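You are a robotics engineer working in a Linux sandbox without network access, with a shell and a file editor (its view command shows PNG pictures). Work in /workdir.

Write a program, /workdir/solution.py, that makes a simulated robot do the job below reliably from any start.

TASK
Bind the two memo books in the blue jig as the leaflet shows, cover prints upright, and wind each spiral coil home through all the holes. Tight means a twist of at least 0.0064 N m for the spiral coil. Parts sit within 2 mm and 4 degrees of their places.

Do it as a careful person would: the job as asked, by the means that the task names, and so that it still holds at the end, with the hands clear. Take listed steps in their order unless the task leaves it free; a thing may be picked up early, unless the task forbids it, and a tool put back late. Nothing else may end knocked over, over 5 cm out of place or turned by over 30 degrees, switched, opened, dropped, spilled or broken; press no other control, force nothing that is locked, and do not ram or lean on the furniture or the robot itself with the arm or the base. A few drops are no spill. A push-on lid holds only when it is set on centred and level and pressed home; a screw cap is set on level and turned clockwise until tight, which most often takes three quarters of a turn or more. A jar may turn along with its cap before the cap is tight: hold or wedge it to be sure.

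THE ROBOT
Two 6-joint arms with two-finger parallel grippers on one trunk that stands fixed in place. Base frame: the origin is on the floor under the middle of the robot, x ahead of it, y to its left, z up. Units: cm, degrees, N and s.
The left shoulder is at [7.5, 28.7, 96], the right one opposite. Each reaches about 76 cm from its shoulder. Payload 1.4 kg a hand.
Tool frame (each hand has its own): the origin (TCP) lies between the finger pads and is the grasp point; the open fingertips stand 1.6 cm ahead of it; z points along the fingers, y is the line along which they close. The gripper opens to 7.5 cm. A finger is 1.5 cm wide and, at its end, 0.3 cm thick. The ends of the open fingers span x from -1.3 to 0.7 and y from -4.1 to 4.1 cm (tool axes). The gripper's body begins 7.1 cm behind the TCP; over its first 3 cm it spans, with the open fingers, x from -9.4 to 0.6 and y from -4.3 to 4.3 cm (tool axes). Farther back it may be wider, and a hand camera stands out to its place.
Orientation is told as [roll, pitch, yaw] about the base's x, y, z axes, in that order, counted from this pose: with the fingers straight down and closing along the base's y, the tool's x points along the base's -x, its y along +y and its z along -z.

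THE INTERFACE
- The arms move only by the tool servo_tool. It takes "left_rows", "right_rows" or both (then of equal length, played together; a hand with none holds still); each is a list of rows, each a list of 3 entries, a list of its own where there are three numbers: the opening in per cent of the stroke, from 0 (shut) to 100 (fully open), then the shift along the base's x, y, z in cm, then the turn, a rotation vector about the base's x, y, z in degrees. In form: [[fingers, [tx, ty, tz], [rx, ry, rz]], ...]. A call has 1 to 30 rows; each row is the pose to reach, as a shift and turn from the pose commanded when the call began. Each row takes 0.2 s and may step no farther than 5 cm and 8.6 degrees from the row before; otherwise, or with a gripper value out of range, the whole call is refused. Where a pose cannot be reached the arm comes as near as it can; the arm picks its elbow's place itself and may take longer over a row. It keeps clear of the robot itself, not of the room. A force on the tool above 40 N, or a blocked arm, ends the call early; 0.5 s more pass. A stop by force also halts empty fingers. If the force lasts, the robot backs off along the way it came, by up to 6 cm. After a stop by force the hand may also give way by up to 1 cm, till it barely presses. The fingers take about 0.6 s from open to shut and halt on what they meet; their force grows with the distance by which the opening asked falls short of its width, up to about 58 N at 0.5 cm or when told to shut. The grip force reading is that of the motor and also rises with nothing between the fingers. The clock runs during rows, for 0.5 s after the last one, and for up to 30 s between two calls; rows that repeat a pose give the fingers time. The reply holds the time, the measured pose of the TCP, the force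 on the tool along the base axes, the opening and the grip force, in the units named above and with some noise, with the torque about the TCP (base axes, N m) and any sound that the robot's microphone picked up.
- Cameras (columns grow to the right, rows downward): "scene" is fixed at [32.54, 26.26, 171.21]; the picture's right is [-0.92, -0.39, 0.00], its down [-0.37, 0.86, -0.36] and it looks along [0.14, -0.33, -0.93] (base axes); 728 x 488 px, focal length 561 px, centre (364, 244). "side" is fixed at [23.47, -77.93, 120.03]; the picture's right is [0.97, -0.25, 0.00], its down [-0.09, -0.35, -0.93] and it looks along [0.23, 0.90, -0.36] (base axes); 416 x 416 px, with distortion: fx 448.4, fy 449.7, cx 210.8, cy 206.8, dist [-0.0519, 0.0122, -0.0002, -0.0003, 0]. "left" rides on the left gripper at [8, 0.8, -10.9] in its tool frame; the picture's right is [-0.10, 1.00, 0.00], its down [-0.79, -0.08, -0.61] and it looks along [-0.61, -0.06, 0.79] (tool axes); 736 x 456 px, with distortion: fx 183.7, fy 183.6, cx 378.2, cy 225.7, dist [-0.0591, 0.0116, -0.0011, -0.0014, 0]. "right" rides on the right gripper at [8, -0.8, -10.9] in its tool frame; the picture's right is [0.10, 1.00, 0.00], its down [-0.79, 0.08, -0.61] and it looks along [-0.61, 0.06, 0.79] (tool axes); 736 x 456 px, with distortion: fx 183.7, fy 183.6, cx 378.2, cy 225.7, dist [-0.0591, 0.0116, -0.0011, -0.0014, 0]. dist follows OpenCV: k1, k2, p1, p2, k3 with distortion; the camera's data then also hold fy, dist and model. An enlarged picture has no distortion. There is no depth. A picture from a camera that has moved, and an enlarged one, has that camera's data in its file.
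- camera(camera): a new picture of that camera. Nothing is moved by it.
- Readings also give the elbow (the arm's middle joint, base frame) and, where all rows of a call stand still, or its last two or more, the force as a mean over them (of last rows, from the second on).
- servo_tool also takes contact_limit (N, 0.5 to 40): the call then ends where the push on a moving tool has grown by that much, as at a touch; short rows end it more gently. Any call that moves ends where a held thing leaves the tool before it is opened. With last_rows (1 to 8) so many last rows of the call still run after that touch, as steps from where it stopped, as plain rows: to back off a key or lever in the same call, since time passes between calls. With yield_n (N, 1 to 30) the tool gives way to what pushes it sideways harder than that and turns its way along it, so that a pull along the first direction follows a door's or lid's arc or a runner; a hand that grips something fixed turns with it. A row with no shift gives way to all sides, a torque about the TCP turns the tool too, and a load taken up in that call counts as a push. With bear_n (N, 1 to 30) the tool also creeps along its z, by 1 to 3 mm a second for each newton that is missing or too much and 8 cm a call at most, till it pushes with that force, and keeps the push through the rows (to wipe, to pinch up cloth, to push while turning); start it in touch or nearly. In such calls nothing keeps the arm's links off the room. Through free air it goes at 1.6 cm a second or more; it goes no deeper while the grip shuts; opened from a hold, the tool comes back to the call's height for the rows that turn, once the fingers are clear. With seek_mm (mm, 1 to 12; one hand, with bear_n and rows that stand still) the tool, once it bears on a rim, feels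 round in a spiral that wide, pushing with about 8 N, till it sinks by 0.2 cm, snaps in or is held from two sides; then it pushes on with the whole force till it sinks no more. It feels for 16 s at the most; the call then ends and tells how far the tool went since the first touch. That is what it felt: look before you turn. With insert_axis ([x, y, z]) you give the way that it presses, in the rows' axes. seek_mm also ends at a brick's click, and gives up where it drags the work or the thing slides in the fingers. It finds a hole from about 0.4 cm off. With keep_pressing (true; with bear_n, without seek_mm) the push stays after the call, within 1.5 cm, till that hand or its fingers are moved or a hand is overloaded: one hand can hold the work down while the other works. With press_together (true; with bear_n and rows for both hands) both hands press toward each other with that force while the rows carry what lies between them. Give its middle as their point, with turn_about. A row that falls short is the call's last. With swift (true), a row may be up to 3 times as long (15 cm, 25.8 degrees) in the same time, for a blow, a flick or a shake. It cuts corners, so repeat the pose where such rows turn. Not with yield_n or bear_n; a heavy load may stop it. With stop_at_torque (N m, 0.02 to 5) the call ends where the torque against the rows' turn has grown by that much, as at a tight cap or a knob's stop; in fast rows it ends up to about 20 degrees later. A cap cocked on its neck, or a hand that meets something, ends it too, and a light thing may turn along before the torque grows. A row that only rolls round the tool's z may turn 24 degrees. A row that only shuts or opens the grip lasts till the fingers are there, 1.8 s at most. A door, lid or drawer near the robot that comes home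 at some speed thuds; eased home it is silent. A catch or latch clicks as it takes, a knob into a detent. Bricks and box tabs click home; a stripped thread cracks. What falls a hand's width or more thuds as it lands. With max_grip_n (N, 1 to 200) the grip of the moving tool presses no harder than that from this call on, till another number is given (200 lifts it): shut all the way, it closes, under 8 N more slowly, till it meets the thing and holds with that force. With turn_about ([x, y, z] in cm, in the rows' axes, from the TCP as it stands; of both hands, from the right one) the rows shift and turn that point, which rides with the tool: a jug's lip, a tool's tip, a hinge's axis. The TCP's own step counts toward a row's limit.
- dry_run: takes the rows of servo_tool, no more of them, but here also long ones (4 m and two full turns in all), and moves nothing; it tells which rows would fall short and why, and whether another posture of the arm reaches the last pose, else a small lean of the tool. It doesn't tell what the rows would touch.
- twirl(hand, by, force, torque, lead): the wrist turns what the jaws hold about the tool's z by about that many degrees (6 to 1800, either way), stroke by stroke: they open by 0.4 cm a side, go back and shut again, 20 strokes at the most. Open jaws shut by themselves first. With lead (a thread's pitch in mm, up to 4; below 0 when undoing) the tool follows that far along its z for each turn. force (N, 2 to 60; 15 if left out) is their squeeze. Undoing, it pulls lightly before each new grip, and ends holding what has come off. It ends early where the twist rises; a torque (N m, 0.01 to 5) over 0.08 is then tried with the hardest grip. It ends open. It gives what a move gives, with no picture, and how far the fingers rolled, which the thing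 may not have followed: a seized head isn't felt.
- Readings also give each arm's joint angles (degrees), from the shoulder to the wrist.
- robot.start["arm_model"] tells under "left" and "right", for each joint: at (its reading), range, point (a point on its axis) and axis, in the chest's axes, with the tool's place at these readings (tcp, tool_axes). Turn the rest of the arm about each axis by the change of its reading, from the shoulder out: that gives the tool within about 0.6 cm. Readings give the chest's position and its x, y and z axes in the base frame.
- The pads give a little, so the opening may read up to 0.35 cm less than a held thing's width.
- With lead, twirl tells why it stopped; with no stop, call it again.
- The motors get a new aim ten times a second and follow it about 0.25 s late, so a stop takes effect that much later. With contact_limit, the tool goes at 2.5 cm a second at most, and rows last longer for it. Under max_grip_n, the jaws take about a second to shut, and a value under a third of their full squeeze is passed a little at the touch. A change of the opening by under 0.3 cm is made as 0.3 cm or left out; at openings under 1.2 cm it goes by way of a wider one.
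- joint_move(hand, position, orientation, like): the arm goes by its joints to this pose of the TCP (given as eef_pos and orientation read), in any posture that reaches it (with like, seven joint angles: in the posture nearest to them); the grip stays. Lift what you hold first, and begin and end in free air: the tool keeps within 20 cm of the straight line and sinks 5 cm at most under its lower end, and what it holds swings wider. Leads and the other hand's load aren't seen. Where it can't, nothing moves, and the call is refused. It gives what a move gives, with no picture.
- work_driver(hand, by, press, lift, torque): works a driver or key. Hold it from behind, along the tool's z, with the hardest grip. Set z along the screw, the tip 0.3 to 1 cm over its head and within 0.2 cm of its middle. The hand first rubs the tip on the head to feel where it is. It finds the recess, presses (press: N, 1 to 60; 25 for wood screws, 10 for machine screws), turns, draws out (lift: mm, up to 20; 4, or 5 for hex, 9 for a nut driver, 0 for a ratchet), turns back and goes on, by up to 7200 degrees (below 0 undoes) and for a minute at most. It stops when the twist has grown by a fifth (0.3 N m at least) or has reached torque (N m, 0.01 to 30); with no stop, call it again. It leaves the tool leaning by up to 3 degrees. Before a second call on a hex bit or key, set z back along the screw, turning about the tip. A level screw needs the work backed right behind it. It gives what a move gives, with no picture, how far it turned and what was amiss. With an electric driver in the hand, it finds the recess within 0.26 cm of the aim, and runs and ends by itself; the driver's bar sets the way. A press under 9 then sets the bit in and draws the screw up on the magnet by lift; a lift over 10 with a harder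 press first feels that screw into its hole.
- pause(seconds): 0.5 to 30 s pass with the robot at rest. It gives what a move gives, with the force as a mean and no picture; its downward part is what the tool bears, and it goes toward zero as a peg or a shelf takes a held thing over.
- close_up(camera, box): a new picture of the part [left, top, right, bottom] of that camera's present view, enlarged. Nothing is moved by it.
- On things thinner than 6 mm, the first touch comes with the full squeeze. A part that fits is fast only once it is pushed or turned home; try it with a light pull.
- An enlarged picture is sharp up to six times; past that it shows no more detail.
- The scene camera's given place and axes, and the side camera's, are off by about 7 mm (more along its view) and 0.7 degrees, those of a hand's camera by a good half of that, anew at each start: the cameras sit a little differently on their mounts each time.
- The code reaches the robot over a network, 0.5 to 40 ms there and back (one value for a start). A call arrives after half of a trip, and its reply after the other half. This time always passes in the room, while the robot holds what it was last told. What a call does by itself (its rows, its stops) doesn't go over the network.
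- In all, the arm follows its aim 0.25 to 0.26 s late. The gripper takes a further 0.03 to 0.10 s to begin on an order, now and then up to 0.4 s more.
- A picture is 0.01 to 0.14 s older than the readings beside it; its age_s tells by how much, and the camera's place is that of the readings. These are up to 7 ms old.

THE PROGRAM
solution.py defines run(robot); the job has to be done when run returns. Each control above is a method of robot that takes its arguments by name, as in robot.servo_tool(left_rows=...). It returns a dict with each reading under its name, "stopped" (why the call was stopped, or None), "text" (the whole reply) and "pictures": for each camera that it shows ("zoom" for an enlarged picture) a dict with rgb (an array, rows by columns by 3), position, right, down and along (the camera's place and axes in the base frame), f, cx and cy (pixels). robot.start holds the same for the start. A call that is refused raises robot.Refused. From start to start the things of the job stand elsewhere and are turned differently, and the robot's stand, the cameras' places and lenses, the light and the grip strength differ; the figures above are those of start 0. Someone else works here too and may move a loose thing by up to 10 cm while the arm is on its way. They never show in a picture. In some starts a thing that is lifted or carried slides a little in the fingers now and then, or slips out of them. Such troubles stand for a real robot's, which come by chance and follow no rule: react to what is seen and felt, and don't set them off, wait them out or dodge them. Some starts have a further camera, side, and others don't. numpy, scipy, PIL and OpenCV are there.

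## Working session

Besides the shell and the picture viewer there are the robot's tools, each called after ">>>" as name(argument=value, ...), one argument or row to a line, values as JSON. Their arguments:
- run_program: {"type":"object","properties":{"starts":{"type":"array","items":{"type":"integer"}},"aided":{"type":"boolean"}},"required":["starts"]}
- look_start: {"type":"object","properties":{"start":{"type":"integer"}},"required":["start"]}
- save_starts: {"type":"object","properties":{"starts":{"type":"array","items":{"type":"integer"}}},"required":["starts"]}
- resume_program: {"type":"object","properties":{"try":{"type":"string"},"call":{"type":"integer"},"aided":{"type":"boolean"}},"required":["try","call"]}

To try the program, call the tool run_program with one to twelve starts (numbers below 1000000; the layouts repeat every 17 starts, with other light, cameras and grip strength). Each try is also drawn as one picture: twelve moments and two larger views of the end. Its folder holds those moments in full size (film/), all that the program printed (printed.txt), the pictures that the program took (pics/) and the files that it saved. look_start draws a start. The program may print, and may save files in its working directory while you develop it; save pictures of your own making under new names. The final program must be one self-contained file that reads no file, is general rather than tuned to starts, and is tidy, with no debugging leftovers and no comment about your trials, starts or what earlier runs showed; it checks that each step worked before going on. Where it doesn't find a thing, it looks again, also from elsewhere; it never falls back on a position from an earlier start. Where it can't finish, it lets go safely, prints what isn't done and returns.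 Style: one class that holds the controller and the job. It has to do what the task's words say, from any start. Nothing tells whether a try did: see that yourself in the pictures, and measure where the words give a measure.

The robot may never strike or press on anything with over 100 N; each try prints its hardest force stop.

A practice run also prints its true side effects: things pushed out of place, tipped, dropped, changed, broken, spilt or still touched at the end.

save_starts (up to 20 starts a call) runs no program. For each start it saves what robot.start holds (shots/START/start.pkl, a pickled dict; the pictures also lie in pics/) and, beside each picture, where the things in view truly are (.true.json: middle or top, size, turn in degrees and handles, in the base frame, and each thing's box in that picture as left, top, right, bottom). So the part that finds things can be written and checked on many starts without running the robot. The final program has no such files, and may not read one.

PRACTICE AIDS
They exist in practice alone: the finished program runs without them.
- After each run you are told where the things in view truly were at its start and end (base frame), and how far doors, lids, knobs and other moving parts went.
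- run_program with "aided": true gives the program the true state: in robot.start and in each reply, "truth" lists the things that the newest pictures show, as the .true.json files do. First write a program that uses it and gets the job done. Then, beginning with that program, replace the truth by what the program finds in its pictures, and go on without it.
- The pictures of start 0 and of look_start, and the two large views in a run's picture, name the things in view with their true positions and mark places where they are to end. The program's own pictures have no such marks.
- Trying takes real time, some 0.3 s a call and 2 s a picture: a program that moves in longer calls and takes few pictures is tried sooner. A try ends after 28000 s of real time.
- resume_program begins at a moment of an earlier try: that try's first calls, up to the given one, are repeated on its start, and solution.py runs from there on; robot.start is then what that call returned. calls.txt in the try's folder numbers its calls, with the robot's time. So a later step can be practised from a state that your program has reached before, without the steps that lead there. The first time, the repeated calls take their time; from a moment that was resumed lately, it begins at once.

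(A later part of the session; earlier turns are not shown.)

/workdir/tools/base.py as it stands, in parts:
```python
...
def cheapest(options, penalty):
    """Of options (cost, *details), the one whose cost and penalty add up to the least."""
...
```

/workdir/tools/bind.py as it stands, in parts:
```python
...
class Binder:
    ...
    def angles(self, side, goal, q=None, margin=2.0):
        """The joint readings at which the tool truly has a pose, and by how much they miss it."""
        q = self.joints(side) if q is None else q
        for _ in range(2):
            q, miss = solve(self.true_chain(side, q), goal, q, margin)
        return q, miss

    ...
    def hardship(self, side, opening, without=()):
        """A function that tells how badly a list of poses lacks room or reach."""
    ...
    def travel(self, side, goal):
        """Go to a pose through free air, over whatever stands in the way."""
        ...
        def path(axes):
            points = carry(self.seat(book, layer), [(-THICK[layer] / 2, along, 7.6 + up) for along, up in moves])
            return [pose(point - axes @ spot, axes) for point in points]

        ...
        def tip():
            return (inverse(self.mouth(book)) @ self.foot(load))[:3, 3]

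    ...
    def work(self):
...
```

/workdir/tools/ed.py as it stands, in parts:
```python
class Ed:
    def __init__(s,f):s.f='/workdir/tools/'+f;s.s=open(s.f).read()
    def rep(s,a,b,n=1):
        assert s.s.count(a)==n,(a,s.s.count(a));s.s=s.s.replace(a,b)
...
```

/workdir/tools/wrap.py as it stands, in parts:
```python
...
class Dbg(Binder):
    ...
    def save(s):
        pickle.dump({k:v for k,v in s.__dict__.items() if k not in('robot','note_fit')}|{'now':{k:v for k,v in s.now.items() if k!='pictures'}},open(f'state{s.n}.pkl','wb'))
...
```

```bash
cd /workdir; sed -n 381,720p tools/bind.py
```

```text
        def lack(poses, room=1.8):
            path, miss = self.trace(side, poses, self.arms[side].chain.at, 3)
            return 3 * max(0, room - min(self.room_left(points, poses, obstacles), self.arm_room(side, path, obstacles))) + 5 * miss
        return lack

    def travel(self, side, goal):
        """Go to a pose through free air, over whatever stands in the way."""
        q0, points, obstacles = self.joints(side), self.outline(side), self.obstacles(side)
        q1, miss = self.angles(side, goal, self.arms[side].chain.at)
        if miss > 1:
            raise RuntimeError("a pose is out of the %s arm's reach" % side)
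        ends = [self.tool(side), self.tool(side, q=q1)]
        need = min(2.15, self.room_left(points, ends, obstacles), self.arm_room(side, [q0, q1], obstacles)) - 0.15
        best = None
        for up0, up1 in sorted(((a, b) for a in (0, 4, 8, 13) for b in (0, 4, 8, 13)), key=sum):
            stops = [q0] + [self.angles(side, shifted(T, (-0.3 * up, 0, up)), q)[0]
                            for T, q, up in zip(ends, (q0, q1), (up0, up1)) if up] + [q1]
            path = [q for a, b in zip(stops, stops[1:]) for q in np.linspace(a, b, 2 + int(np.linalg.norm(b - a) / 4.5))[1:]]
            room = min(self.room_left(points, [self.tool(side, q=q) for q in path], obstacles),
                       self.arm_room(side, path, obstacles))
            if best is None or room > best[0]:
                best = room, path
            if room >= need:
                break
        self.note("travel", side, "room", best[0], "need", need, up0, up1, "q", q1)
        if best[0] < min(need, 0.3):
            raise RuntimeError("no free way for the %s arm" % side)
        self.drive(side, best[1])

    def note(self, *a):
        pass

    def waiting_place(self, side):
        if "jig" not in self.things:
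            return np.array([35, 13 * OUTWARD[side], TABLE_TOP + 28])
        x, y, z = self.where("jig")[:3, 3]
        return np.array([max(x - 22, 32), y + 16 * OUTWARD[side], z + 27])

    def stand_by(self, side):
        """Wait out of the other hand's way, with a view of the jig."""
        point = self.waiting_place(side)
        target = carry(self.where("jig"), (0, -2 * OUTWARD[side], 4)) if "jig" in self.things else point + (20, 0, -28)
        self.travel(side, viewpoint(point, target))

    def make_way(self, side):
        """Wait well aside, so that the other hand can reach across."""
        x, y, z = self.waiting_place(side)
        self.travel(side, pose((min(x, 34), OUTWARD[side] * max(22, OUTWARD[side] * y), z), leaning(-10 * OUTWARD[side], 25)))

    # ------------------------------------------------------------ finding things

    def find(self, name, sides, body, xs, ys, yaws):
        """Search a part of the table for a thing, from one place after another."""
        middle = np.array([np.mean(xs), np.mean(ys), TABLE_TOP])
        for forth, aside, up in ((-2, 0, 0), (3, -5, -4), (-2, 6, 4), (6, 3, 0)):
            for side in sides:
                point = self.waiting_place(side) + (forth, aside * OUTWARD[side], up)
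                hardship = self.hardship(side, None)
                options = [(inward / 50, viewpoint(point, middle, heading=-inward * OUTWARD[side])) for inward in (0, 20, 40, 60)]
                self.travel(side, cheapest(options, lambda T: hardship([T]))[1])
                view = self.picture(side)
                if "jig" in self.things:
                    self.spot(view, "jig")
                found = self.discover(view, name, body, xs, ys, yaws)
                self.stand_by(side)
                if found:
                    return self.doubted.discard(name)
        raise RuntimeError("the %s isn't to be found" % name)

    def find_rack(self, side):
        x, y, _ = self.where("jig")[:3, 3]
        ys = y + np.sort(np.array([4, 40]) * OUTWARD[side])
        self.find(side + " rack", [side], rack(side, self.laid[side]), (x - 31, x + 6), ys, np.arange(-63, 64, 9))

    def find_board(self):
        x, y, _ = self.where("jig")[:3, 3]
        self.find("peg board", SIDES, peg_board(), (x - 31, x - 3), (y - 22, y + 22), np.arange(-63, 64, 9))

    def survey(self):
        """Find the jig, and learn from it and from the fingers how the arms and cameras truly stand."""
        for side in SIDES:
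            self.stand_by(side)
            self.picture(side)
            self.look_at_fingers(side)
        self.find("jig", SIDES, jig(), (35, 75), (-20, 30), (-6, 0, 6))
        for side in SIDES:
            out = OUTWARD[side]
            self.spot(self.picture(side), "jig")
            self.travel(side, pose(self.where("jig")[:3, 3] + (-9, 9 * out, 20), turn(-Y * 20) @ leaning(-90 * out, 30)))
            self.look(side, "jig", border=5)
            self.grip(side, 2.4)
            self.look_at_fingers(side)
            self.find_rack(side)
        self.find_board()

    def confirm(self, side, name, *more, **options):
        """Measure a loose thing that a hand has come to; it has to be where it was."""
        if not self.look(side, name, *more, least=0.45, **options):
            self.doubted.add(name)
            raise RuntimeError("the %s isn't as it was" % name)

    def check_load(self, side, watcher, **options):
        """Make sure that a hand still holds its load, and measure how that now lies in the fingers."""
        load = side + " load"
        self.loosen(load, self.things[load].slides)
        for _ in range(3):
            if self.now[side + "_opening"] < self.things[load].width - 0.04:
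                break
            view = self.picture(watcher, carry(self.where(load), self.things[load].body.corners), 4)
            self.spot(view, "jig")
            if self.spot(view, load, least=0.5):
                return
            self.loosen(load, self.things[load].slides)
        raise RuntimeError("the %s hand's load isn't to be seen" % side)

    # ------------------------------------------------------------ the sheets

    def plan_sheet(self, side, layer):
        """The grasp (in the sheet's axes) and the tilt over the jig that suit both the rack and the jig."""
        out, sheet = OUTWARD[side], self.where(side + " rack") @ slot(layer)
        near_rack = self.hardship(side, 2.4, [side + " rack", OTHER[side] + " hand"])
        near_jig = self.hardship(side, 2.4, ["jig", side + " sheet", OTHER[side] + " hand"])

        def grasp(lean, along, slant=0):
            return pose((0, along * out, 6.6), turn(-Y * slant) @ leaning(-90 * out, lean))

        def at_rack(*hold):
            return near_rack([shifted(sheet @ grasp(*hold), up * Z) for up in (0, 2.5, 5)])

        def at_jig(lean, along, tilt):
            T = self.seat(side, layer) @ pose(axes=turn(Y * (tilt - LEAN))) @ grasp(lean, along)
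            return near_jig([T, shifted(T, (1.5, 0, 4)), shifted(T, (3.5, 0, 1.5))])

        def both_places(*hold):
            found[hold] = (cheapest([(slant ** 2 / 15, *hold, slant) for slant in (0, 3, 5, 7)], at_rack),
                           cheapest([(abs(tilt + 14) / 8, *hold, tilt) for tilt in (-14, -10, -18, -22, -26)], at_jig))
            return found[hold][0][0] + found[hold][1][0]

        found = {}
        cost, *hold = cheapest([(abs(lean - 28) / 25 + abs(along - 1) / 5, lean, along)
                                for lean in (45, 36, 28, 20, 10, 0, -12) for along in (-3, -1, 1, 3)], both_places)
        slant, tilt = (option[-1] for option in found[tuple(hold)])
        self.note("plan", side, layer, cost, hold, slant, tilt)
        return grasp(*hold, slant), tilt

    def fetch_sheet(self, side, layer):
        name = side + " rack"
        if name in self.doubted:
            self.find_rack(side)
        grasp, tilt = self.plan_sheet(side, layer)
        self.grip(side, 2.4)

        def goal(up):
            return shifted(self.where(name) @ slot(layer) @ grasp, up * Z)

        self.travel(side, goal(5))
        self.loosen(name, [0.2, 0.2, 0, 0, 0, 1])
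        self.confirm(side, name)
        self.line(side, goal(2.6))
        self.confirm(side, name)
        self.line(side, goal(0), step=0.6)
        self.home_in(side, goal(0), within=0.2, tries=3)
        held = inverse(self.tool(side)) @ self.where(name) @ slot(layer)
        self.mark("closing", side)
        width = self.grip(side, 0, 25)
        self.note("width", width, "held", gap(inverse(grasp), held))
        if not THICK[layer] - 0.17 < width < THICK[layer] + 0.15:
            self.doubted.add(name)
            raise RuntimeError("the %s hand has missed its sheet" % side)
        normal, along = Y * np.sign(held[1, 0]), unit(held[:3, 1] * (1, 0, 1))
        held = pose(held[:3, 3] * (1, 0, 1), np.c_[normal, along, np.cross(normal, along)])
        self.expect(side + " load", solid([sheet_part(side, layer)], 0.09), held, [0.05, 0.15, 0.15, 1, 0.7, 0.7], side,
                    width=width, slides=[0.02, 0.6, 0.6, 5, 0.2, 0.2], source=(name, slot(layer)), tilt=tilt, touching=False)
        self.things[name].body = rack(side, layer + 1)
        self.line(side, shifted(self.tool(side), 4 * Z), step=0.6)
        self.mark("lifted", side)

    def mark(self, *a):
        pass

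    def fingertip(self, side, layer, axes, offset, front, along, up):
        """The tool's pose with the fingers' ends, offset toward the jig's back, at a point before a sheet's seat."""
        point = carry(self.seat(side, layer), (-front, along, up))
        return pose(point - axes @ (Y * OUTWARD[side] * offset + 1.6 * Z), axes)

    def set_sheet(self, side, layer):
        """Lower the held sheet into the trough, leaning forward, and tip it back against the others."""
        load, thick = side + " load", THICK[layer]
        tilt = self.things[load].tilt

        def goal(front, up, along=-0.05):
            """The tool's pose with the sheet's rear lower edge so far from its seat."""
            edge = self.seat(side, layer) @ pose((thick / 2 - front, along, up), turn(Y * (tilt - LEAN))) @ pose(-X * thick / 2)
            return edge @ inverse(self.where(load)) @ self.tool(side)

        slant = np.radians(LEAN - tilt)
        free = 1.24 - sum(THICK[:layer]) - thick / np.cos(slant)
        floor = max(thick * np.sin(slant), 0.64 - free / np.tan(slant))
        self.travel(side, goal(1.5, 5.5))
        self.look(side, "jig")
        self.check_load(side, OTHER[side])
        along = -0.55
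        for left in (2, 1, 0):
            self.line(side, goal(0.7, 3.6))
            self.check_load(side, OTHER[side])
            self.look(side, "jig", load)
            self.mark("over", side)
            self.home_in(side, goal(0.35, 3.3), point=(inverse(self.tool(side)) @ self.where(load))[:3, 3])
            self.line(side, goal(0.05, 2.6), goal(0, 2.3, along), goal(-0.15, floor + 0.1, along), step=0.3)
            self.check_load(side, OTHER[side])
            miss = gap(self.seat(side, layer), self.where(load))
            self.note("down", miss, "floor", floor)
            if abs(miss[1]) < 0.7 and miss[2] < floor + 0.6 and abs(miss[3]) < 3.5:
                break
            along -= 0.25 * np.sign(miss[3])
            self.line(side, shifted(self.tool(side), 3.5 * Z))
            if not left:
                raise RuntimeError("a sheet doesn't go down into the %s trough" % side)
        self.line(side, goal(-0.15, floor - 0.15, along), step=0.3)
        self.mark("down", side)
        axes = self.tool(side)[:3, :3]
        along = (inverse(self.seat(side, layer)) @ self.tool(side) @ pose(1.6 * Z))[1, 3]
        self.grip(side, 1.25)
        del self.things[load]
        self.laid[side] = layer + 1
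        arc = [(thick / 2 + r * np.sin(a), r * np.cos(a))
               for a, r in zip(np.linspace(slant, np.arcsin((1.4 - thick) / 6.7), 4)[1:], (6.2, 6.5, 6.7))]
        self.line(side, *[self.fingertip(side, layer, axes, -0.62, front, along, up)
                          for front, up in arc + [(0.9 - thick / 2, 7.8), (1.5, 9.3)]], step=0.5)
        self.mark("laid", side)

    def press_sheet(self, side, layer):
        """Press a sheet flat against the back wall with the shut fingers."""
        hardship, face = self.hardship(side, 0, ["jig", side + " sheet", OTHER[side] + " hand"]), THICK[layer] / 2 - 0.3

        def at(front, up, tilt, lean, along):
            axes = turn(-Y * tilt) @ leaning(-90 * OUTWARD[side], lean)
            return self.fingertip(side, layer, axes, 0.3, front, along * OUTWARD[side], up)

        cost, *slant = cheapest([(abs(tilt - 14) / 12 + abs(lean - 28) / 25 + abs(along) / 3, tilt, lean, along)
                                 for tilt in (8, 14, 22, 30, 38) for lean in (5, 16, 28, 38) for along in (-1.5, 0, 1.5)],
                                lambda *slant: hardship([at(2.2, 9, *slant), at(1.1, 3.4, *slant), at(face, 2.9, *slant)]))
        self.note("plan press", cost, slant)
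        self.grip(side, 0, 25)
        self.travel(side, at(2.2, 9, *slant))
        self.look(side, "jig")
        self.line(side, at(1.1, 3.4, *slant), step=1)
        self.line(side, at(face, 3.2, *slant), at(face, 2.9, *slant), step=0.3)
        self.line(side, at(1.3, 3.4, *slant), at(2.2, 9.5, *slant), step=1)
        self.mark("pressed", side)

    def touch_up(self, book, spot, options, moves):
        """Lead a spot of the shut fingers through points (along, up) of a book's upper front edge.

        The options are (cost, hand, tool axes)."""
        layer = self.laid[book] - 1
        moves = [np.add(moves[0], (0, 2.3)), *moves, np.add(moves[-1], (0, 2.3))]

        def path(axes):
            points = carry(self.seat(book, layer), [(-THICK[layer] / 2, along, 7.6 + up) for along, up in moves])
            return [pose(point - axes @ spot, axes) for point in points]

        hardship = {side: self.hardship(side, 0, ["jig", "left sheet", "right sheet", OTHER[side] + " hand"]) for side in SIDES}
        cost, side, axes = cheapest(options, lambda side, axes: hardship[side](path(axes), 1.2))
        self.note("touch", cost, side, np.array(moves).ravel())
        self.make_way(OTHER[side])
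        self.grip(side, 0, 25)
        self.travel(side, path(axes)[0])
        self.look(side, "jig")
        self.home_in(side, shifted(path(axes)[0], -0.5 * Z), spot)
        self.line(side, *path(axes)[1:], step=0.3)
        self.stand_by(side)
        self.stand_by(OTHER[side])

    def shove_sheets(self, book, way, start, end, up=0):
        """Push a book's sheets along the trough, by their upper corner."""
        options = [(lean / 20 + abs(heading) / 20, side, leaning(heading, lean))
                   for side in SIDES for lean in (15, 25, 35, 45) for heading in (0, -20 * OUTWARD[side])]
        self.touch_up(book, (-0.3, 0.4 * way, 0.7), options, [(start, up), (end, up), (end - 0.7 * way, up)])

    def tap_sheet(self, book, along, up):
        """Push a book's front sheet down by its upper edge."""
        options = [(tilt / 10, book, turn(-Y * tilt) @ leaning(-90 * OUTWARD[book], 28)) for tilt in (0, 7, 14, 21)]
        self.touch_up(book, (0.49, 0, 1.6), options, [(along, up + 0.3), (along, -0.6), (along, 0.5)])

    def sheet_error(self, side, book):
        """How far the front sheet of a book is from its seat: along the trough, and upward at its two ends."""
        name, layer = book + " sheet", self.laid[book] - 1
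        seat = inverse(self.where("jig")) @ self.seat(book, layer) @ pose((-0.04, -0.03, 0.04), turn(Y * 0.6))
        view = self.picture(side, carry(self.trough(book), box((-2, 1), (-2, 15), (-2, 10))), 1)
        self.spot(view, "jig")
        self.expect(name, solid([sheet_part(book, layer)], 0.06), seat, [0.06, 0.5, 0.4, 3, 0.7, 0.3], "jig")
        if not self.spot(view, name, least=0.5):
            return None
        ends = carry(inverse(self.where("jig") @ seat) @ self.where(name), [(0, -6.35, 0), (0, 6.35, 0)])
        return ends[:, 1].mean(), *ends[:, 2]

    def lay(self, side, layer):
        """Bring a sheet from its rack to its seat."""
        if self.laid[side] == layer:
            if side + " load" not in self.things:
                self.fetch_sheet(side, layer)
            self.set_sheet(side, layer)
        self.press_sheet(side, layer)
        for limit in (0.13, 0.15, 0.18, 0.2, 0.2):
            self.stand_by(side)
            error = self.sheet_error(side, side) or self.sheet_error(OTHER[side], side)
            if error is None:
                self.watch(side, carry(self.seat(side, layer), 4 * Z), 36)
                error = self.sheet_error(side, side)
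            self.note("error", side, layer, np.array(error or 9.))
            if error is None:
                break
            along, low, high = error
            if along < limit and max(low, high) < limit + 0.04:
                return
            if low > 1.2:
                self.shove_sheets(side, 1, along - 6.4, -5.2, low)
            else:
                self.shove_sheets(side, -1, 6.9 + max(0, along), 6)
            self.press_sheet(side, layer)
            if max(low, high) > limit:
                self.tap_sheet(side, 3 * np.clip((high - low) / max(low, high), -1, 1), max(low, high))
        raise RuntimeError("a sheet of the %s book isn't in its seat" % side)

    # ------------------------------------------------------------ the coils

    def plan_coil(self, book, peg):
        """The hand, its grasp on the coil and its heading over the book that suit both the peg and the book."""
        foot, mouth = self.where("peg board") @ pose((0, peg, 1.2)), self.where(book + " sheet") @ pose(MOUTH)
        others = [y for y in self.pegged if y != peg]
        self.pegged, both = others, self.pegged
        hardship = {side: self.hardship(side, 3.6, [OTHER[side] + " hand"]) for side in SIDES}
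        self.pegged = both

        def grasp(lean, height, heading):
            return pose(height * Z, leaning(heading, lean)) @ pose(-0.3 * Z)

        def at_peg(side, lean, height, heading):
```

```bash
cd /workdir; sed -n 721,1031p tools/bind.py; cat tools/wrap.py
```

```text
            T = pose(foot[:3, 3]) @ grasp(lean, height, heading)
            return hardship[side]([T, T @ pose(-4 * Z), shifted(T, 5 * Z)], 1.3)

        def at_book(side, lean, height, heading):
            return hardship[side]([mouth @ pose(up * Z) @ grasp(lean, height, heading) for up in (-0.3, 3)], 1.2)

        def both_places(*hold):
            headings = [(abs(heading) / 90, *hold, heading) for heading in range(-90, 91, 15)]
            found[hold] = cheapest(headings, at_peg), cheapest([(2 * c, *rest) for c, *rest in headings], at_book)
            return found[hold][0][0] + found[hold][1][0]

        found = {}
        cost, *hold = cheapest([((side != book) / 2 + (lean - 40) / 25 + (height - 3.2) / 2, side, lean, height)
                                for side in SIDES for lean in (40, 50, 60, 68) for height in (3.2, 4.4, 6)], both_places)
        pick, enter = (option[-1] for option in found[tuple(hold)])
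        self.note("plan coil", cost, hold, pick, enter)
        return hold[0], inverse(foot) @ pose(foot[:3, 3]) @ grasp(*hold[1:], pick), enter

    def find_ends(self, view, name, low, high):
        """Find where a coil begins on its screw line, between two heights."""
        heights, count = np.arange(low, high + WIRE_LENGTH, PITCH / 40), round(WIRE_LENGTH / PITCH * 40)
        C = inverse(self.camera(view.side))
        others = [(body, C @ at, 0.08) for body, at in self.scenery([name])]
        evidence = wire_evidence(view, C @ self.where(name), heights, others)
        score = np.convolve(evidence, np.ones(count), "valid")
        best = np.flatnonzero(score > score.max() - 1)
        self.note_ends(view, C @ self.where(name), heights, others, evidence, heights[best], score.max())
        self.things[name].body = coil(np.clip(self.things[name].body.foot, *heights[best[[0, -1]]] - 0.08))
        return self.things[name].body.foot

    def foot(self, name):
        return self.where(name) @ pose(self.things[name].body.foot * Z)

    def fetch_coil(self, book):
        if "peg board" in self.doubted:
            self.find_board()
        peg = max(self.pegged, key=lambda y: OUTWARD[book] * self.where("peg board")[1, 1] * y)
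        side, grasp, heading = self.plan_coil(book, peg)
        foot = pose((0, peg, 1.2))

        def goal():
            return pose(self.foot("coil")[:3, 3], self.where("peg board")[:3, :3]) @ grasp

        self.make_way(OTHER[side])
        self.grip(side, 3.6)
        self.travel(side, shifted(self.where("peg board") @ foot @ grasp @ pose(-4.5 * Z), 3 * Z))
        self.loosen("peg board", [0.5, 0.5, 0, 0, 0, 2])
        self.confirm(side, "peg board")
        self.expect("coil", coil(), foot, [0.12, 0.12, 0.3, 1, 1, 0.01], "peg board")
        self.confirm(side, "peg board", "coil", border=1.5)
        self.things["coil"].body = body = coil(0.2 - self.x[self.slots["coil"]][2])
        self.line(side, goal() @ pose(-3 * Z))
        self.confirm(side, "peg board", "coil", border=1.5)
        self.line(side, goal(), step=0.5)
        self.look(side, "coil", border=1.5)
        self.home_in(side, goal())
        held = inverse(self.tool(side)) @ self.where("coil")
        del self.things["coil"]
        width = self.grip(side, 0, 20)
        self.note("width", width, "foot", body.foot)
        if abs(width - 1.72) > 0.25:
            self.doubted.add("peg board")
            raise RuntimeError("the %s hand has missed its coil" % side)
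        self.pegged.remove(peg)
        self.expect(side + " load", body, held, [0.15, 0.15, 0.1, 1.5, 1.5, 0.01], side,
                    width=1.4, slides=[0.1, 0.1, 0.1, 1, 1, 0], source=("peg board", foot), heading=heading, touching=False)
        self.line(side, shifted(self.tool(side), 4.5 * Z), step=0.5)
        self.look(side, side + " load", border=1.5)
        self.mark("picked", side)

    def watch(self, side, target, aside=72):
        """Put a hand where its camera sees a point of the jig from the hand's own side."""
        hardship = self.hardship(side, None)

        def place(angle, away, up):
            return viewpoint(target + turn(Z * OUTWARD[side] * -angle) @ (-away * X) + up * Z, target, 22)

        cost, *best = cheapest([(abs(angle - aside) / 30 + (away - 12) / 8 + (up - 8) / 8, angle, away, up) for angle in (72, 60, 48, 36)
                                for away in (12, 16, 21) for up in (8, 12, 17)], lambda *a: hardship([place(*a)], 4))
        self.note("watch", cost, best)
        self.travel(side, place(*best))

    def mouth(self, book):
        return self.where(book + " sheet") @ pose(MOUTH)

    def enter_coil(self, book, side):
        """Rake the held coil over the book's edge until it has caught in the top hole."""
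        load, cover = side + " load", book + " sheet"

        def held():
            return inverse(self.tool(side)) @ self.foot(load)

        def tip():
            return (inverse(self.mouth(book)) @ self.foot(load))[:3, 3]

        def over(*point):
            spin = self.things[load].heading - np.degrees(np.arctan2(held()[2, 1], held()[2, 0]))
            return self.mouth(book) @ pose(point, turn(Z * spin)) @ inverse(held())

        def rake(depth):
            """Draw the tip to and fro along the edge, a little farther back each time, until it sinks."""
            self.line(side, over(-0.35, -0.3, 0.5), step=0.3)
            self.home_in(side, over(-0.35, -0.3, 0.4), point=held()[:3, 3], tries=2)
            self.line(side, over(-0.35, -0.3, depth), step=0.15)
            ends, highest = {-1: -0.55, 1: 0.55}, -np.inf
            self.probe(side, book, depth, tip())
            for k, x in enumerate(np.arange(-0.35, 0.45, 0.06)):
                way = (-1) ** k
                self.drive(side, self.trace(side, [over(x, y, depth) for y in np.linspace(ends[-way], ends[way], 11)[1:]])[0])
                self.probe(side, book, ends[way], tip())
                ends[way] = way * np.clip(way * ends[way] + 0.7 * (0.28 - way * tip()[1]), 0.3, 1.1)
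                if way < 0:
                    if tip()[2] < max(depth + 0.1, highest - 0.13):
                        break
                    highest = max(highest, tip()[2])

        def lift():
            x, y, up = tip()
            for _ in range(3):
                if tip()[2] < max(up + 0.75, 0.4):
                    self.line(side, over(x, y, max(up + 0.9, 0.55, tip()[2] + 0.3)), step=0.2)

        def cover_lifted(slid=0.6):
            near = self.picture(side, carry(self.mouth(book), box((-1, 1), (-4, 1), (-3, 3 + tip()[2]))), 0.3)
            starts = np.linspace((-0.1, 2.5, 6), (-0.1, 5, 6), 15)
            edge = 6 + reach_of_colour(near, inverse(self.camera(side)) @ self.where(cover), starts, Z)
            self.note("edge", edge, tip())
            if edge - 7.6 > max(0.3, tip()[2] - 0.2) and self.things[load].touching:
                return True
            self.spot(near, cover), self.spot(near, load)
            self.find_ends(near, load, self.things[load].body.foot - slid, self.things[load].body.foot + slid)
            far = self.picture(OTHER[side], carry(self.mouth(book), box((-1, 1), (-5, 1), (-3, 3))), 0.5)
            self.spot(far, cover), self.spot(far, load)
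            return False

        if not self.things[load].touching:
            self.make_way(OTHER[side])
            self.travel(side, over(0, 0, 3))
            self.watch(OTHER[side], self.mouth(book)[:3, 3])
            self.look(OTHER[side], "jig", cover)
            self.check_load(side, OTHER[side])
            for each in SIDES:
                self.look(each, cover, load)
            self.line(side, over(0, 0, 1.8), step=0.5)
            cover_lifted(1.6)
            self.line(side, over(-0.2, -0.25, 0.8), step=0.5)
            cover_lifted()
            self.mark("hover", side)
        depth = -0.3
        for _ in range(4):
            if not self.things[load].touching:
                self.things[load].touching = True
                rake(depth)
                depth -= 0.2 if tip()[2] < depth + 0.1 else 0.04
            sunk = tip()
            lift()
            self.loosen(load, [0.05, 0.05, 0.05, 0.5, 0.5, 0])
            if cover_lifted():
                self.line(side, over(*sunk), over(*sunk - 0.25 * Z), step=0.2)
                body = self.things[load].body
                place = pose(MOUTH) @ pose((-0.33 - body.foot) * Z, (inverse(self.mouth(book)) @ self.where(load))[:3, :3])
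                self.things.pop(load)
                self.expect(book + " coil", body, place, [0.1, 0.1, 0.3, 1, 1, 0.01], cover)
                self.grip(side, 4)
                self.line(side, self.tool(side) @ pose(-3.5 * Z))
                self.mark("caught", side)
                return
            self.things[load].touching = False
        raise RuntimeError("the coil doesn't catch in the %s book" % book)

    def wind_coil(self, book):
        """Roll the coil down with one finger, then twist it tight."""
        name, cover = book + " coil", book + " sheet"

        def finger(lean, heading, along, off, up):
            """The tool's pose by the lowest corner of its left finger, which is so far off the coil's left side."""
            corner = pose(axes=turn(Z * heading)) @ pose((along, 0.88 + off, up), leaning(0, lean))
            return self.mouth(book) @ corner @ pose((-0.49, -2, -1.6))

        def penalty(side, *slant):
            return hardship[side]([finger(*slant, *at) for at in ((-3, 0.6, 3), (0, 0, 1.4), (3, 0, 0.8))]
                                  + [finger(slant[0], slant[1] + swing, 1.5, 1.1, 0.9) for swing in (-15, 15)], 1.2)

        def depth():
            """How far the coil's tip is down from the top of the book."""
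            view = self.picture(side, carry(self.mouth(book), box((-1, 1), (-5, 1), (-8, 10))), 0.5)
            self.loosen(cover, [0.03, 0.05, 0.03, 0.1, 0.3, 0.1])
            self.spot(view, "jig"), self.spot(view, cover), self.spot(view, name)
            top = (inverse(self.where(name)) @ self.mouth(book))[2, 3]
            return top - self.find_ends(view, name, top - 8, top + 1)

        def twist():
            """Turn the coil in a grip so light that the fingers slide once it is tight."""
            astride = finger(slant[0], slant[1] + 15, 1.5, 1.12, 0.9)
            self.line(side, astride)
            self.look(side, cover, name, border=0.5)
            self.home_in(side, finger(slant[0], slant[1] + 15, 1.5, 1.12, 0.9), tries=3)
            self.note("twist width", self.grip(side, 0, 3))
            hold = inverse(self.mouth(book)) @ self.tool(side)
            self.line(side, *[self.mouth(book) @ pose(-Z * swing / 200, turn(-Z * swing)) @ hold for swing in (10, 20, 30)], step=0.5)
            self.probe2(side, book, 0)
            self.grip(side, 4)

        def stroke(count, press):
            rub = [(0, 0.5, 1.45), (0, -press, 1.4), (2.9, -press, 0.7), (2.9, 0.6, 0.8), (-0.3, 0.6, 1.55)]
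            self.line(side, *[finger(*slant, *at) for at in rub * count], step=0.4)

        hardship = {side: self.hardship(side, 4, [cover, name, OTHER[side] + " hand"]) for side in SIDES}
        cost, side, *slant = cheapest([((side != book) / 2 + (lean - 60) / 10 + abs(heading - 34) / 30, side, lean, heading)
                                       for side in SIDES for lean in (60, 66, 72) for heading in range(2, 43, 8)], penalty)
        self.note("plan wind", cost, side, slant)
        self.make_way(OTHER[side])
        self.grip(side, 4)
        self.travel(side, finger(*slant, -3, 0.6, 3))
        self.look(side, "jig", cover)
        self.line(side, finger(*slant, -0.3, 0.6, 1.55))
        down, press = depth(), 0.55
        while down < HOME - 0.25:
            self.probe2(side, book, down)
            if press > 1.35:
                raise RuntimeError("the coil of the %s book doesn't turn" % book)
            count, before = int(np.clip((HOME + 0.4 - down) / 0.35, 1, 4)), down
            stroke(count, press)
            down = depth()
            press += 0.15 * (down < before + 0.2 * count)
        stroke(2, press)
        self.probe2(side, book, depth())
        self.mark("wound", side)
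        twist()
        twist()
        self.line(side, finger(*slant, -0.3, 0.6, 1.55))
        down = depth()
        self.probe2(side, book, down)
        self.line(side, finger(*slant, -3, 0.6, 3))
        self.mark("tight", side)
        if down < HOME - 0.25:
            raise RuntimeError("the coil of the %s book isn't home" % book)

    def bind(self, book):
        """Bring a coil from its peg into a book, and wind it home."""
        if book + " coil" not in self.things:
            if not self.loaded():
                self.fetch_coil(book)
            self.enter_coil(book, self.loaded()[0])
        self.wind_coil(book)
        for side in SIDES:
            self.stand_by(side)

    # ------------------------------------------------------------ the job

    def loaded(self):
        return [side for side in SIDES if side + " load" in self.things]

    def withdraw(self):
        """After a setback, take the hands away from the work and see what they still hold."""
        self.things.pop("coil", None)
        for side in SIDES:
            load = self.things.get(side + " load")
            if load and self.grip(side, 0, 25) < load.width - 0.045:
                self.doubted.add(load.source[0])
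                self.pegged += [load.source[1][1, 3]] if load.body.wire else []
                del self.things[side + " load"]
            elif load and load.touching:
                return
            if side not in self.loaded():
                self.grip(side, max(2.4, self.now[side + "_opening"]))
            if self.tool(side)[2, 3] < TABLE_TOP + 20:
                self.line(side, shifted(self.tool(side), 5 * Z) @ pose(-2 * Z * (side not in self.loaded())))
            self.stand_by(side)

    def let_go(self, side):
        """Set a load back where it came from, unless it rests on its book, and open the hand."""
        load = self.things[side + " load"]
        name, place = load.source
        if not load.touching:
            place = place @ pose(-load.body.foot * Z if load.body.wire else 0 * Z)
            goal = self.where(name) @ place @ inverse(self.where(side + " load")) @ self.tool(side)
            self.travel(side, shifted(goal, 4.5 * Z))
            self.home_in(side, shifted(goal, 4 * Z))
            self.line(side, goal, step=0.4)
        self.grip(side, 3.6 if load.body.wire else 2.4)
        del self.things[side + " load"]

    def persist(self, step, *arguments):
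        for left in (3, 2, 1, 0):
            try:
                return step(*arguments)
            except (RuntimeError, self.robot.Refused) as trouble:
                self.note("TROUBLE", trouble)
                if not left:
                    raise
                self.withdraw()

    def work(self):
        steps = [("finding the jig and the parts", self.survey)]
        steps += [("laying the %s of the %s book" % (name, side), self.lay, side, layer)
                  for layer, name in enumerate(SHEET_NAMES) for side in SIDES]
        steps += [("binding the %s book" % book, self.bind, book) for book in SIDES]
        try:
            while steps:
                self.mark("step", steps[0][0])
                self.persist(*steps[0][1:])
                steps.pop(0)
            print("Both books are bound.")
        except (RuntimeError, self.robot.Refused) as trouble:
            print("Stopped: %s. Not done: %s." % (trouble, "; ".join(step[0] for step in steps)))
            for step, *arguments in [(self.withdraw,), *[(self.let_go, side) for side in self.loaded()], (self.withdraw,)]:
                try:
                    step(*arguments)
                except (RuntimeError, KeyError, self.robot.Refused) as trouble:
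                    print("Clearing the hands was cut short: %s." % trouble)
import pickle, time, os
import bind
from bind import *
np.set_printoptions(precision=2,suppress=True,linewidth=220)
LOG=open('log.txt','w',buffering=1)
import builtins
def print(*a):builtins.print(*a,file=LOG)
KEEP=('arms','things','slots','x','cov','taken','laid','pegged','n','k')
class Dbg(Binder):
    n=0;k=0;cases=False;truthful=False;skew=0;J=None
    def __init__(s,robot,state=None):
        if state is None:super().__init__(robot)
        else:
            s.robot=robot;s.__dict__.update(pickle.load(open(state,'rb')));s.now.update(robot.start)
    def call(s,name,**a):
        s.n+=1;r=super().call(name,**a)
        if r.get('stopped') or any(w in r['text'] for w in('sound','hear','thud','click','crack','microph')):print('   call',s.n,name,'STOP',r.get('stopped'),r['text'][-200:])
        for l in r['text'].split('\n'):
            if 'reach' in l or 'left the' in l or 'slip' in l:print('   call',s.n,name,'SHORT',l)
        return r
    def note(s,*a):
        if a[0]=='TROUBLE':builtins.print('call',s.n,*a)
        print('  ',*[np.round(v,2) if isinstance(v,(float,np.floating)) else v for v in a])
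    def note_fit(s,view,body,T0,T,hiding,v,G,share,surprise,good):
        s.k+=1;im=((view.rgb/255.)**.75*255).astype('u1')
        if s.cases:pickle.dump(({**view.__dict__,'log':None,'soft':None,'rgb':cv2.imencode('.png',view.rgb)[1]},body,T0,T,hiding,s.search,next((n for n,t in s.things.items() if t.body is body),'other')),open(f'case{s.k:03d}.pkl','wb'))
        for TT,col in((T0,(255,255,0)),(T,(255,0,0) if good else (255,0,255))):
            for u,w in edge_points(view,body,TT,hiding,600 if TT is T else 150)[1]:cv2.circle(im,(int(round(u)),int(round(w))),1,col,-1)
        cv2.putText(im,str(s.k),(5,25),0,.9,(255,255,255),2)
        cv2.imwrite(f'fit{s.k:03d}.jpg',im[...,::-1])
        name=next((n for n,t in s.things.items() if t.body is body),'other')
        print(f'   fit{s.k} {view.side[0]} {name}',v,'sd',np.sqrt(np.diag(np.linalg.inv(G+np.eye(6)*.05))),f'share {share:.2f} surprise {surprise:.0f}','' if good else 'BAD')
    def save(s):
        pickle.dump({k:v for k,v in s.__dict__.items() if k not in('robot','note_fit')}|{'now':{k:v for k,v in s.now.items() if k!='pictures'}},open(f'state{s.n}.pkl','wb'))
    def mark(s,what,side):
        print(f'== {what} {side} call {s.n} t={s.now["time"]}');s.save()
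        if s.truthful and what in('down','laid','pressed','coil'):s.peek(what,side)
    def peek(s,what,side,name='jig'):
        v=s.picture(OTHER[side],carry(s.trough(side),box((-2,1),(-1,15),(0,12))),1)
        cv2.imwrite(f'peek{s.n:03d}_{what}.jpg',v.rgb[...,::-1])
        J=s.where('jig')[:3,3]
        for t in s.now.get('truth',[]):
            if np.abs(np.array(t['centre'][:2])-s.trough(side)[:2,3]-[0,7]).max()<8:print('      truth',t['name'],t['centre'],t.get('yaw'),t.get('tilt'))
    def snap(s,side,name,points,border=1.):
        v=s.picture(side,points,border);cv2.imwrite(name+'.png',v.rgb[...,::-1])
        pickle.dump((v,s.camera(side),s.tool(side),{n:s.where(n) for n in s.things},s.now.get('truth')),open(name+'.pkl','wb'));return v
    def truth(s,word='coil'):
        for t in s.now.get('truth',[]):
            if word in t['name']:print('      truth',{k:v for k,v in t.items() if k!='box'})
    def fix(s):
        for n,a in s.arms.items():
            a.stuck=getattr(a,'stuck',np.zeros(6))
            if not hasattr(a,'links'):a.read=None;a.links=s.motors(n)
        s.doubted=getattr(s,'doubted',set())
        for t in s.things.values():
            if not hasattr(t.body,'wire'):t.body.wire=0
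        return s
    def tr(s,tag,side='left',pic=False):
        if pic:s.peek2(tag,side)
        y=s.trough(side)[1,3]+7;o=''
        for t in s.now.get('truth',[]):
            if abs(t['centre'][1]-y-(6 if 'coil' in t['name'] else 0))<4 and t['centre'][0]>s.trough(side)[0,3]-4 and t['name'] in('spiral coil','front cover','back board'):o+=f" {t['name'][:2]} {t['centre']} {t['yaw']} {t['tilt']}"
        print(tag,s.n,o,'| F',s.now[side+'_ft_force'],'w',s.now[side+'_opening'],s.now[side+'_gripper_force'])
    def peek2(s,tag,side):
        v=s.picture(OTHER[side],carry(s.trough(side),box((-2,1),(8,15),(0,17))),1)
        cv2.imwrite(f'peek{s.n:03d}_{tag}.jpg',v.rgb[...,::-1])
    def rel(s,side='left',J=None):
        if not s.truthful:return ''
        J=np.r_[np.round((s.where('jig')[:2,3]-(2,-.5))/5)*5+(2,-.5),74] if s.J is None else s.J
        """true coil bottom in the true trough frame (assuming it leans as the trough)"""
        T=pose(J)@station(1 if side=='left' else 0);o=''
        for t in s.now.get('truth',[]):
            c=carry(inverse(T),t['centre'])
            if t['name']=='spiral coil' and abs(c[1]-12.75)<4 and abs(c[0])<4:o+=f"coil {c-4.9*Z} yaw {t['yaw']} tilt {t['tilt']}"
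        for t in s.now.get('truth',[]):
            c=carry(inverse(T),t['centre'])
            if t['name'] in('back board','front cover') and abs(c[1]-6.4)<4 and abs(c[0])<4:o+=f" | {t['name'][0]} {c-[0,6.35,3.8]} {t['tilt']}"
        return o
    def tr(s,tag,side='left',hand='left',pic=True):
        if pic:s.peek2(tag,side,hand)
        b=gap(s.trough(side),s.where(hand+' load')) if hand+' load' in s.things else ''
        print(f'{tag:8s}',s.n,s.rel(side),'\n        belief',b,'F',s.now[hand+'_ft_force'],'w',s.now[hand+'_opening'])
    def peek2(s,tag,side,hand='left'):
        v=s.picture(OTHER[hand],carry(s.trough(side),box((-2,1),(10,15),(4,12))),1)
        cv2.imwrite(f'peek{s.n:03d}_{tag}.jpg',v.rgb[...,::-1])
    def at(s,up,az,x=-.62,y=12.8,side='left',hand='left'):
        C=inverse(s.tool(hand))@s.where(hand+' load');f=C[:3,:3].T@Z;az0=np.degrees(np.arctan2(f[1],f[0]))
        return s.trough(side)@pose((x,y,7.6+up),turn(Z*(az-az0)))@inverse(C)
    def tip(s,hand='left'):return (inverse(s.tool(hand))@s.where(hand+' load'))[:3,3]
    def true(s,name,side='left',hand='left',pic=True):
        if pic:s.picture(hand,carry(s.trough(side),box((-2,1),(0,15),(0,12))),1)
        T=pose(s.J)@station(1 if side=='left' else 0)
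        for t in s.now.get('truth',[]):
            c=carry(inverse(T),t['centre'])
            if t['name']==name and abs(c[0])<4 and abs(c[1]-(12.75 if 'coil' in name else 6.4))<4:
                return np.r_[c-([0,0,4.9] if 'coil' in name else [0,6.35,3.8]),t['yaw'],t['tilt']]
        return np.zeros(5)*np.nan
    offsets=[(0,0),(-.12,0),(0,.12),(.12,0),(0,-.12),(0,0),(-.12,.12),(.12,.12),(.12,-.12),(-.12,-.12),(-.24,0),(.24,0),(0,.24),(0,-.24)]
    def probe(s,side,book,aimed,tip):
        if s.truthful:s.call('camera',camera=OTHER[side])
        print('   rake',s.n,aimed,tip,s.rel(book))
    def probe2(s,side,book,down):
        if s.truthful and down==0:s.picture(side,carry(s.trough(book),box((-2,1),(10,15),(4,12))),1)
        print('   wind',s.n,'down %.2f'%down,s.rel(book))
    def note_ends(s,view,place,heights,others,evidence,best,score):
        s.k+=1;pickle.dump((view,place,heights,others,s.now.get('truth')),open(f'ends{s.k:03d}.pkl','wb'));im=((view.rgb/255.)**.75*255).astype('u1')
        for p,k,h in zip(project(view,carry(place,helix(heights))),evidence,heights):
            if k:cv2.circle(im,tuple(np.round(p).clip(-9,999).astype(int).tolist()),1,(0,255,0) if k>0 else (255,0,0) if k<-.2 else (0,0,255),-1)
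        cv2.imwrite(f'fit{s.k:03d}.jpg',im[...,::-1]);print(f'   ends{s.k}',best[[0,-1]],'score %.0f'%score)
```

```bash
cd /workdir; cat tools/ed.py tools/lg.sh; python3 - <<'E'
import sys; sys.path.insert(0,'/workdir/tools')
import os; os.chdir('/workdir/tools')
from ed import Ed
e=Ed('bind.py')
e.rep("depth -= 0.2 if tip()[2] < depth + 0.1 else 0.04","depth = max(-0.6, depth - (0.2 if tip()[2] < depth + 0.1 else 0.04))")
e.rep("""                self.travel(side, cheapest(options, lambda T: hardship([T]))[1])
""","""                place = cheapest(options, lambda T: hardship([T]))[1]
                if self.angles(side, place, self.arms[side].chain.at)[1] > 1:
                    continue
                self.travel(side, place)
""")
e.save()
E
cat > solution.py <<'E'
import sys; sys.path.insert(0,'/workdir/tools')
from wrap import *
def run(robot):
    d=Dbg(robot);d.cases=True;d.work()
E
df -h /workdir | tail -1; free -m
```

```text
class Ed:
    def __init__(s,f):s.f='/workdir/tools/'+f;s.s=open(s.f).read()
    def rep(s,a,b,n=1):
        assert s.s.count(a)==n,(a,s.s.count(a));s.s=s.s.replace(a,b)
    def span(s,a,b,new):
        i=s.s.index(a);j=s.s.index(b,i) if b else len(s.s);s.s=s.s[:i]+new+s.s[j:]
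    def save(s):open(s.f,'w').write(s.s)
#!/bin/bash
# lg.sh run : short log
cat /workdir/runs/$1*/log.txt | grep -v -e '   fit.*[0-9] $' -e travel -e resid | cut -c1-${2:-200}
/dev/vda        252G   18G   64G  22% /
               total        used        free      shared  buff/cache   available
Mem:            3984         358        3538          13         328        3625
Swap:              0           0           0
```

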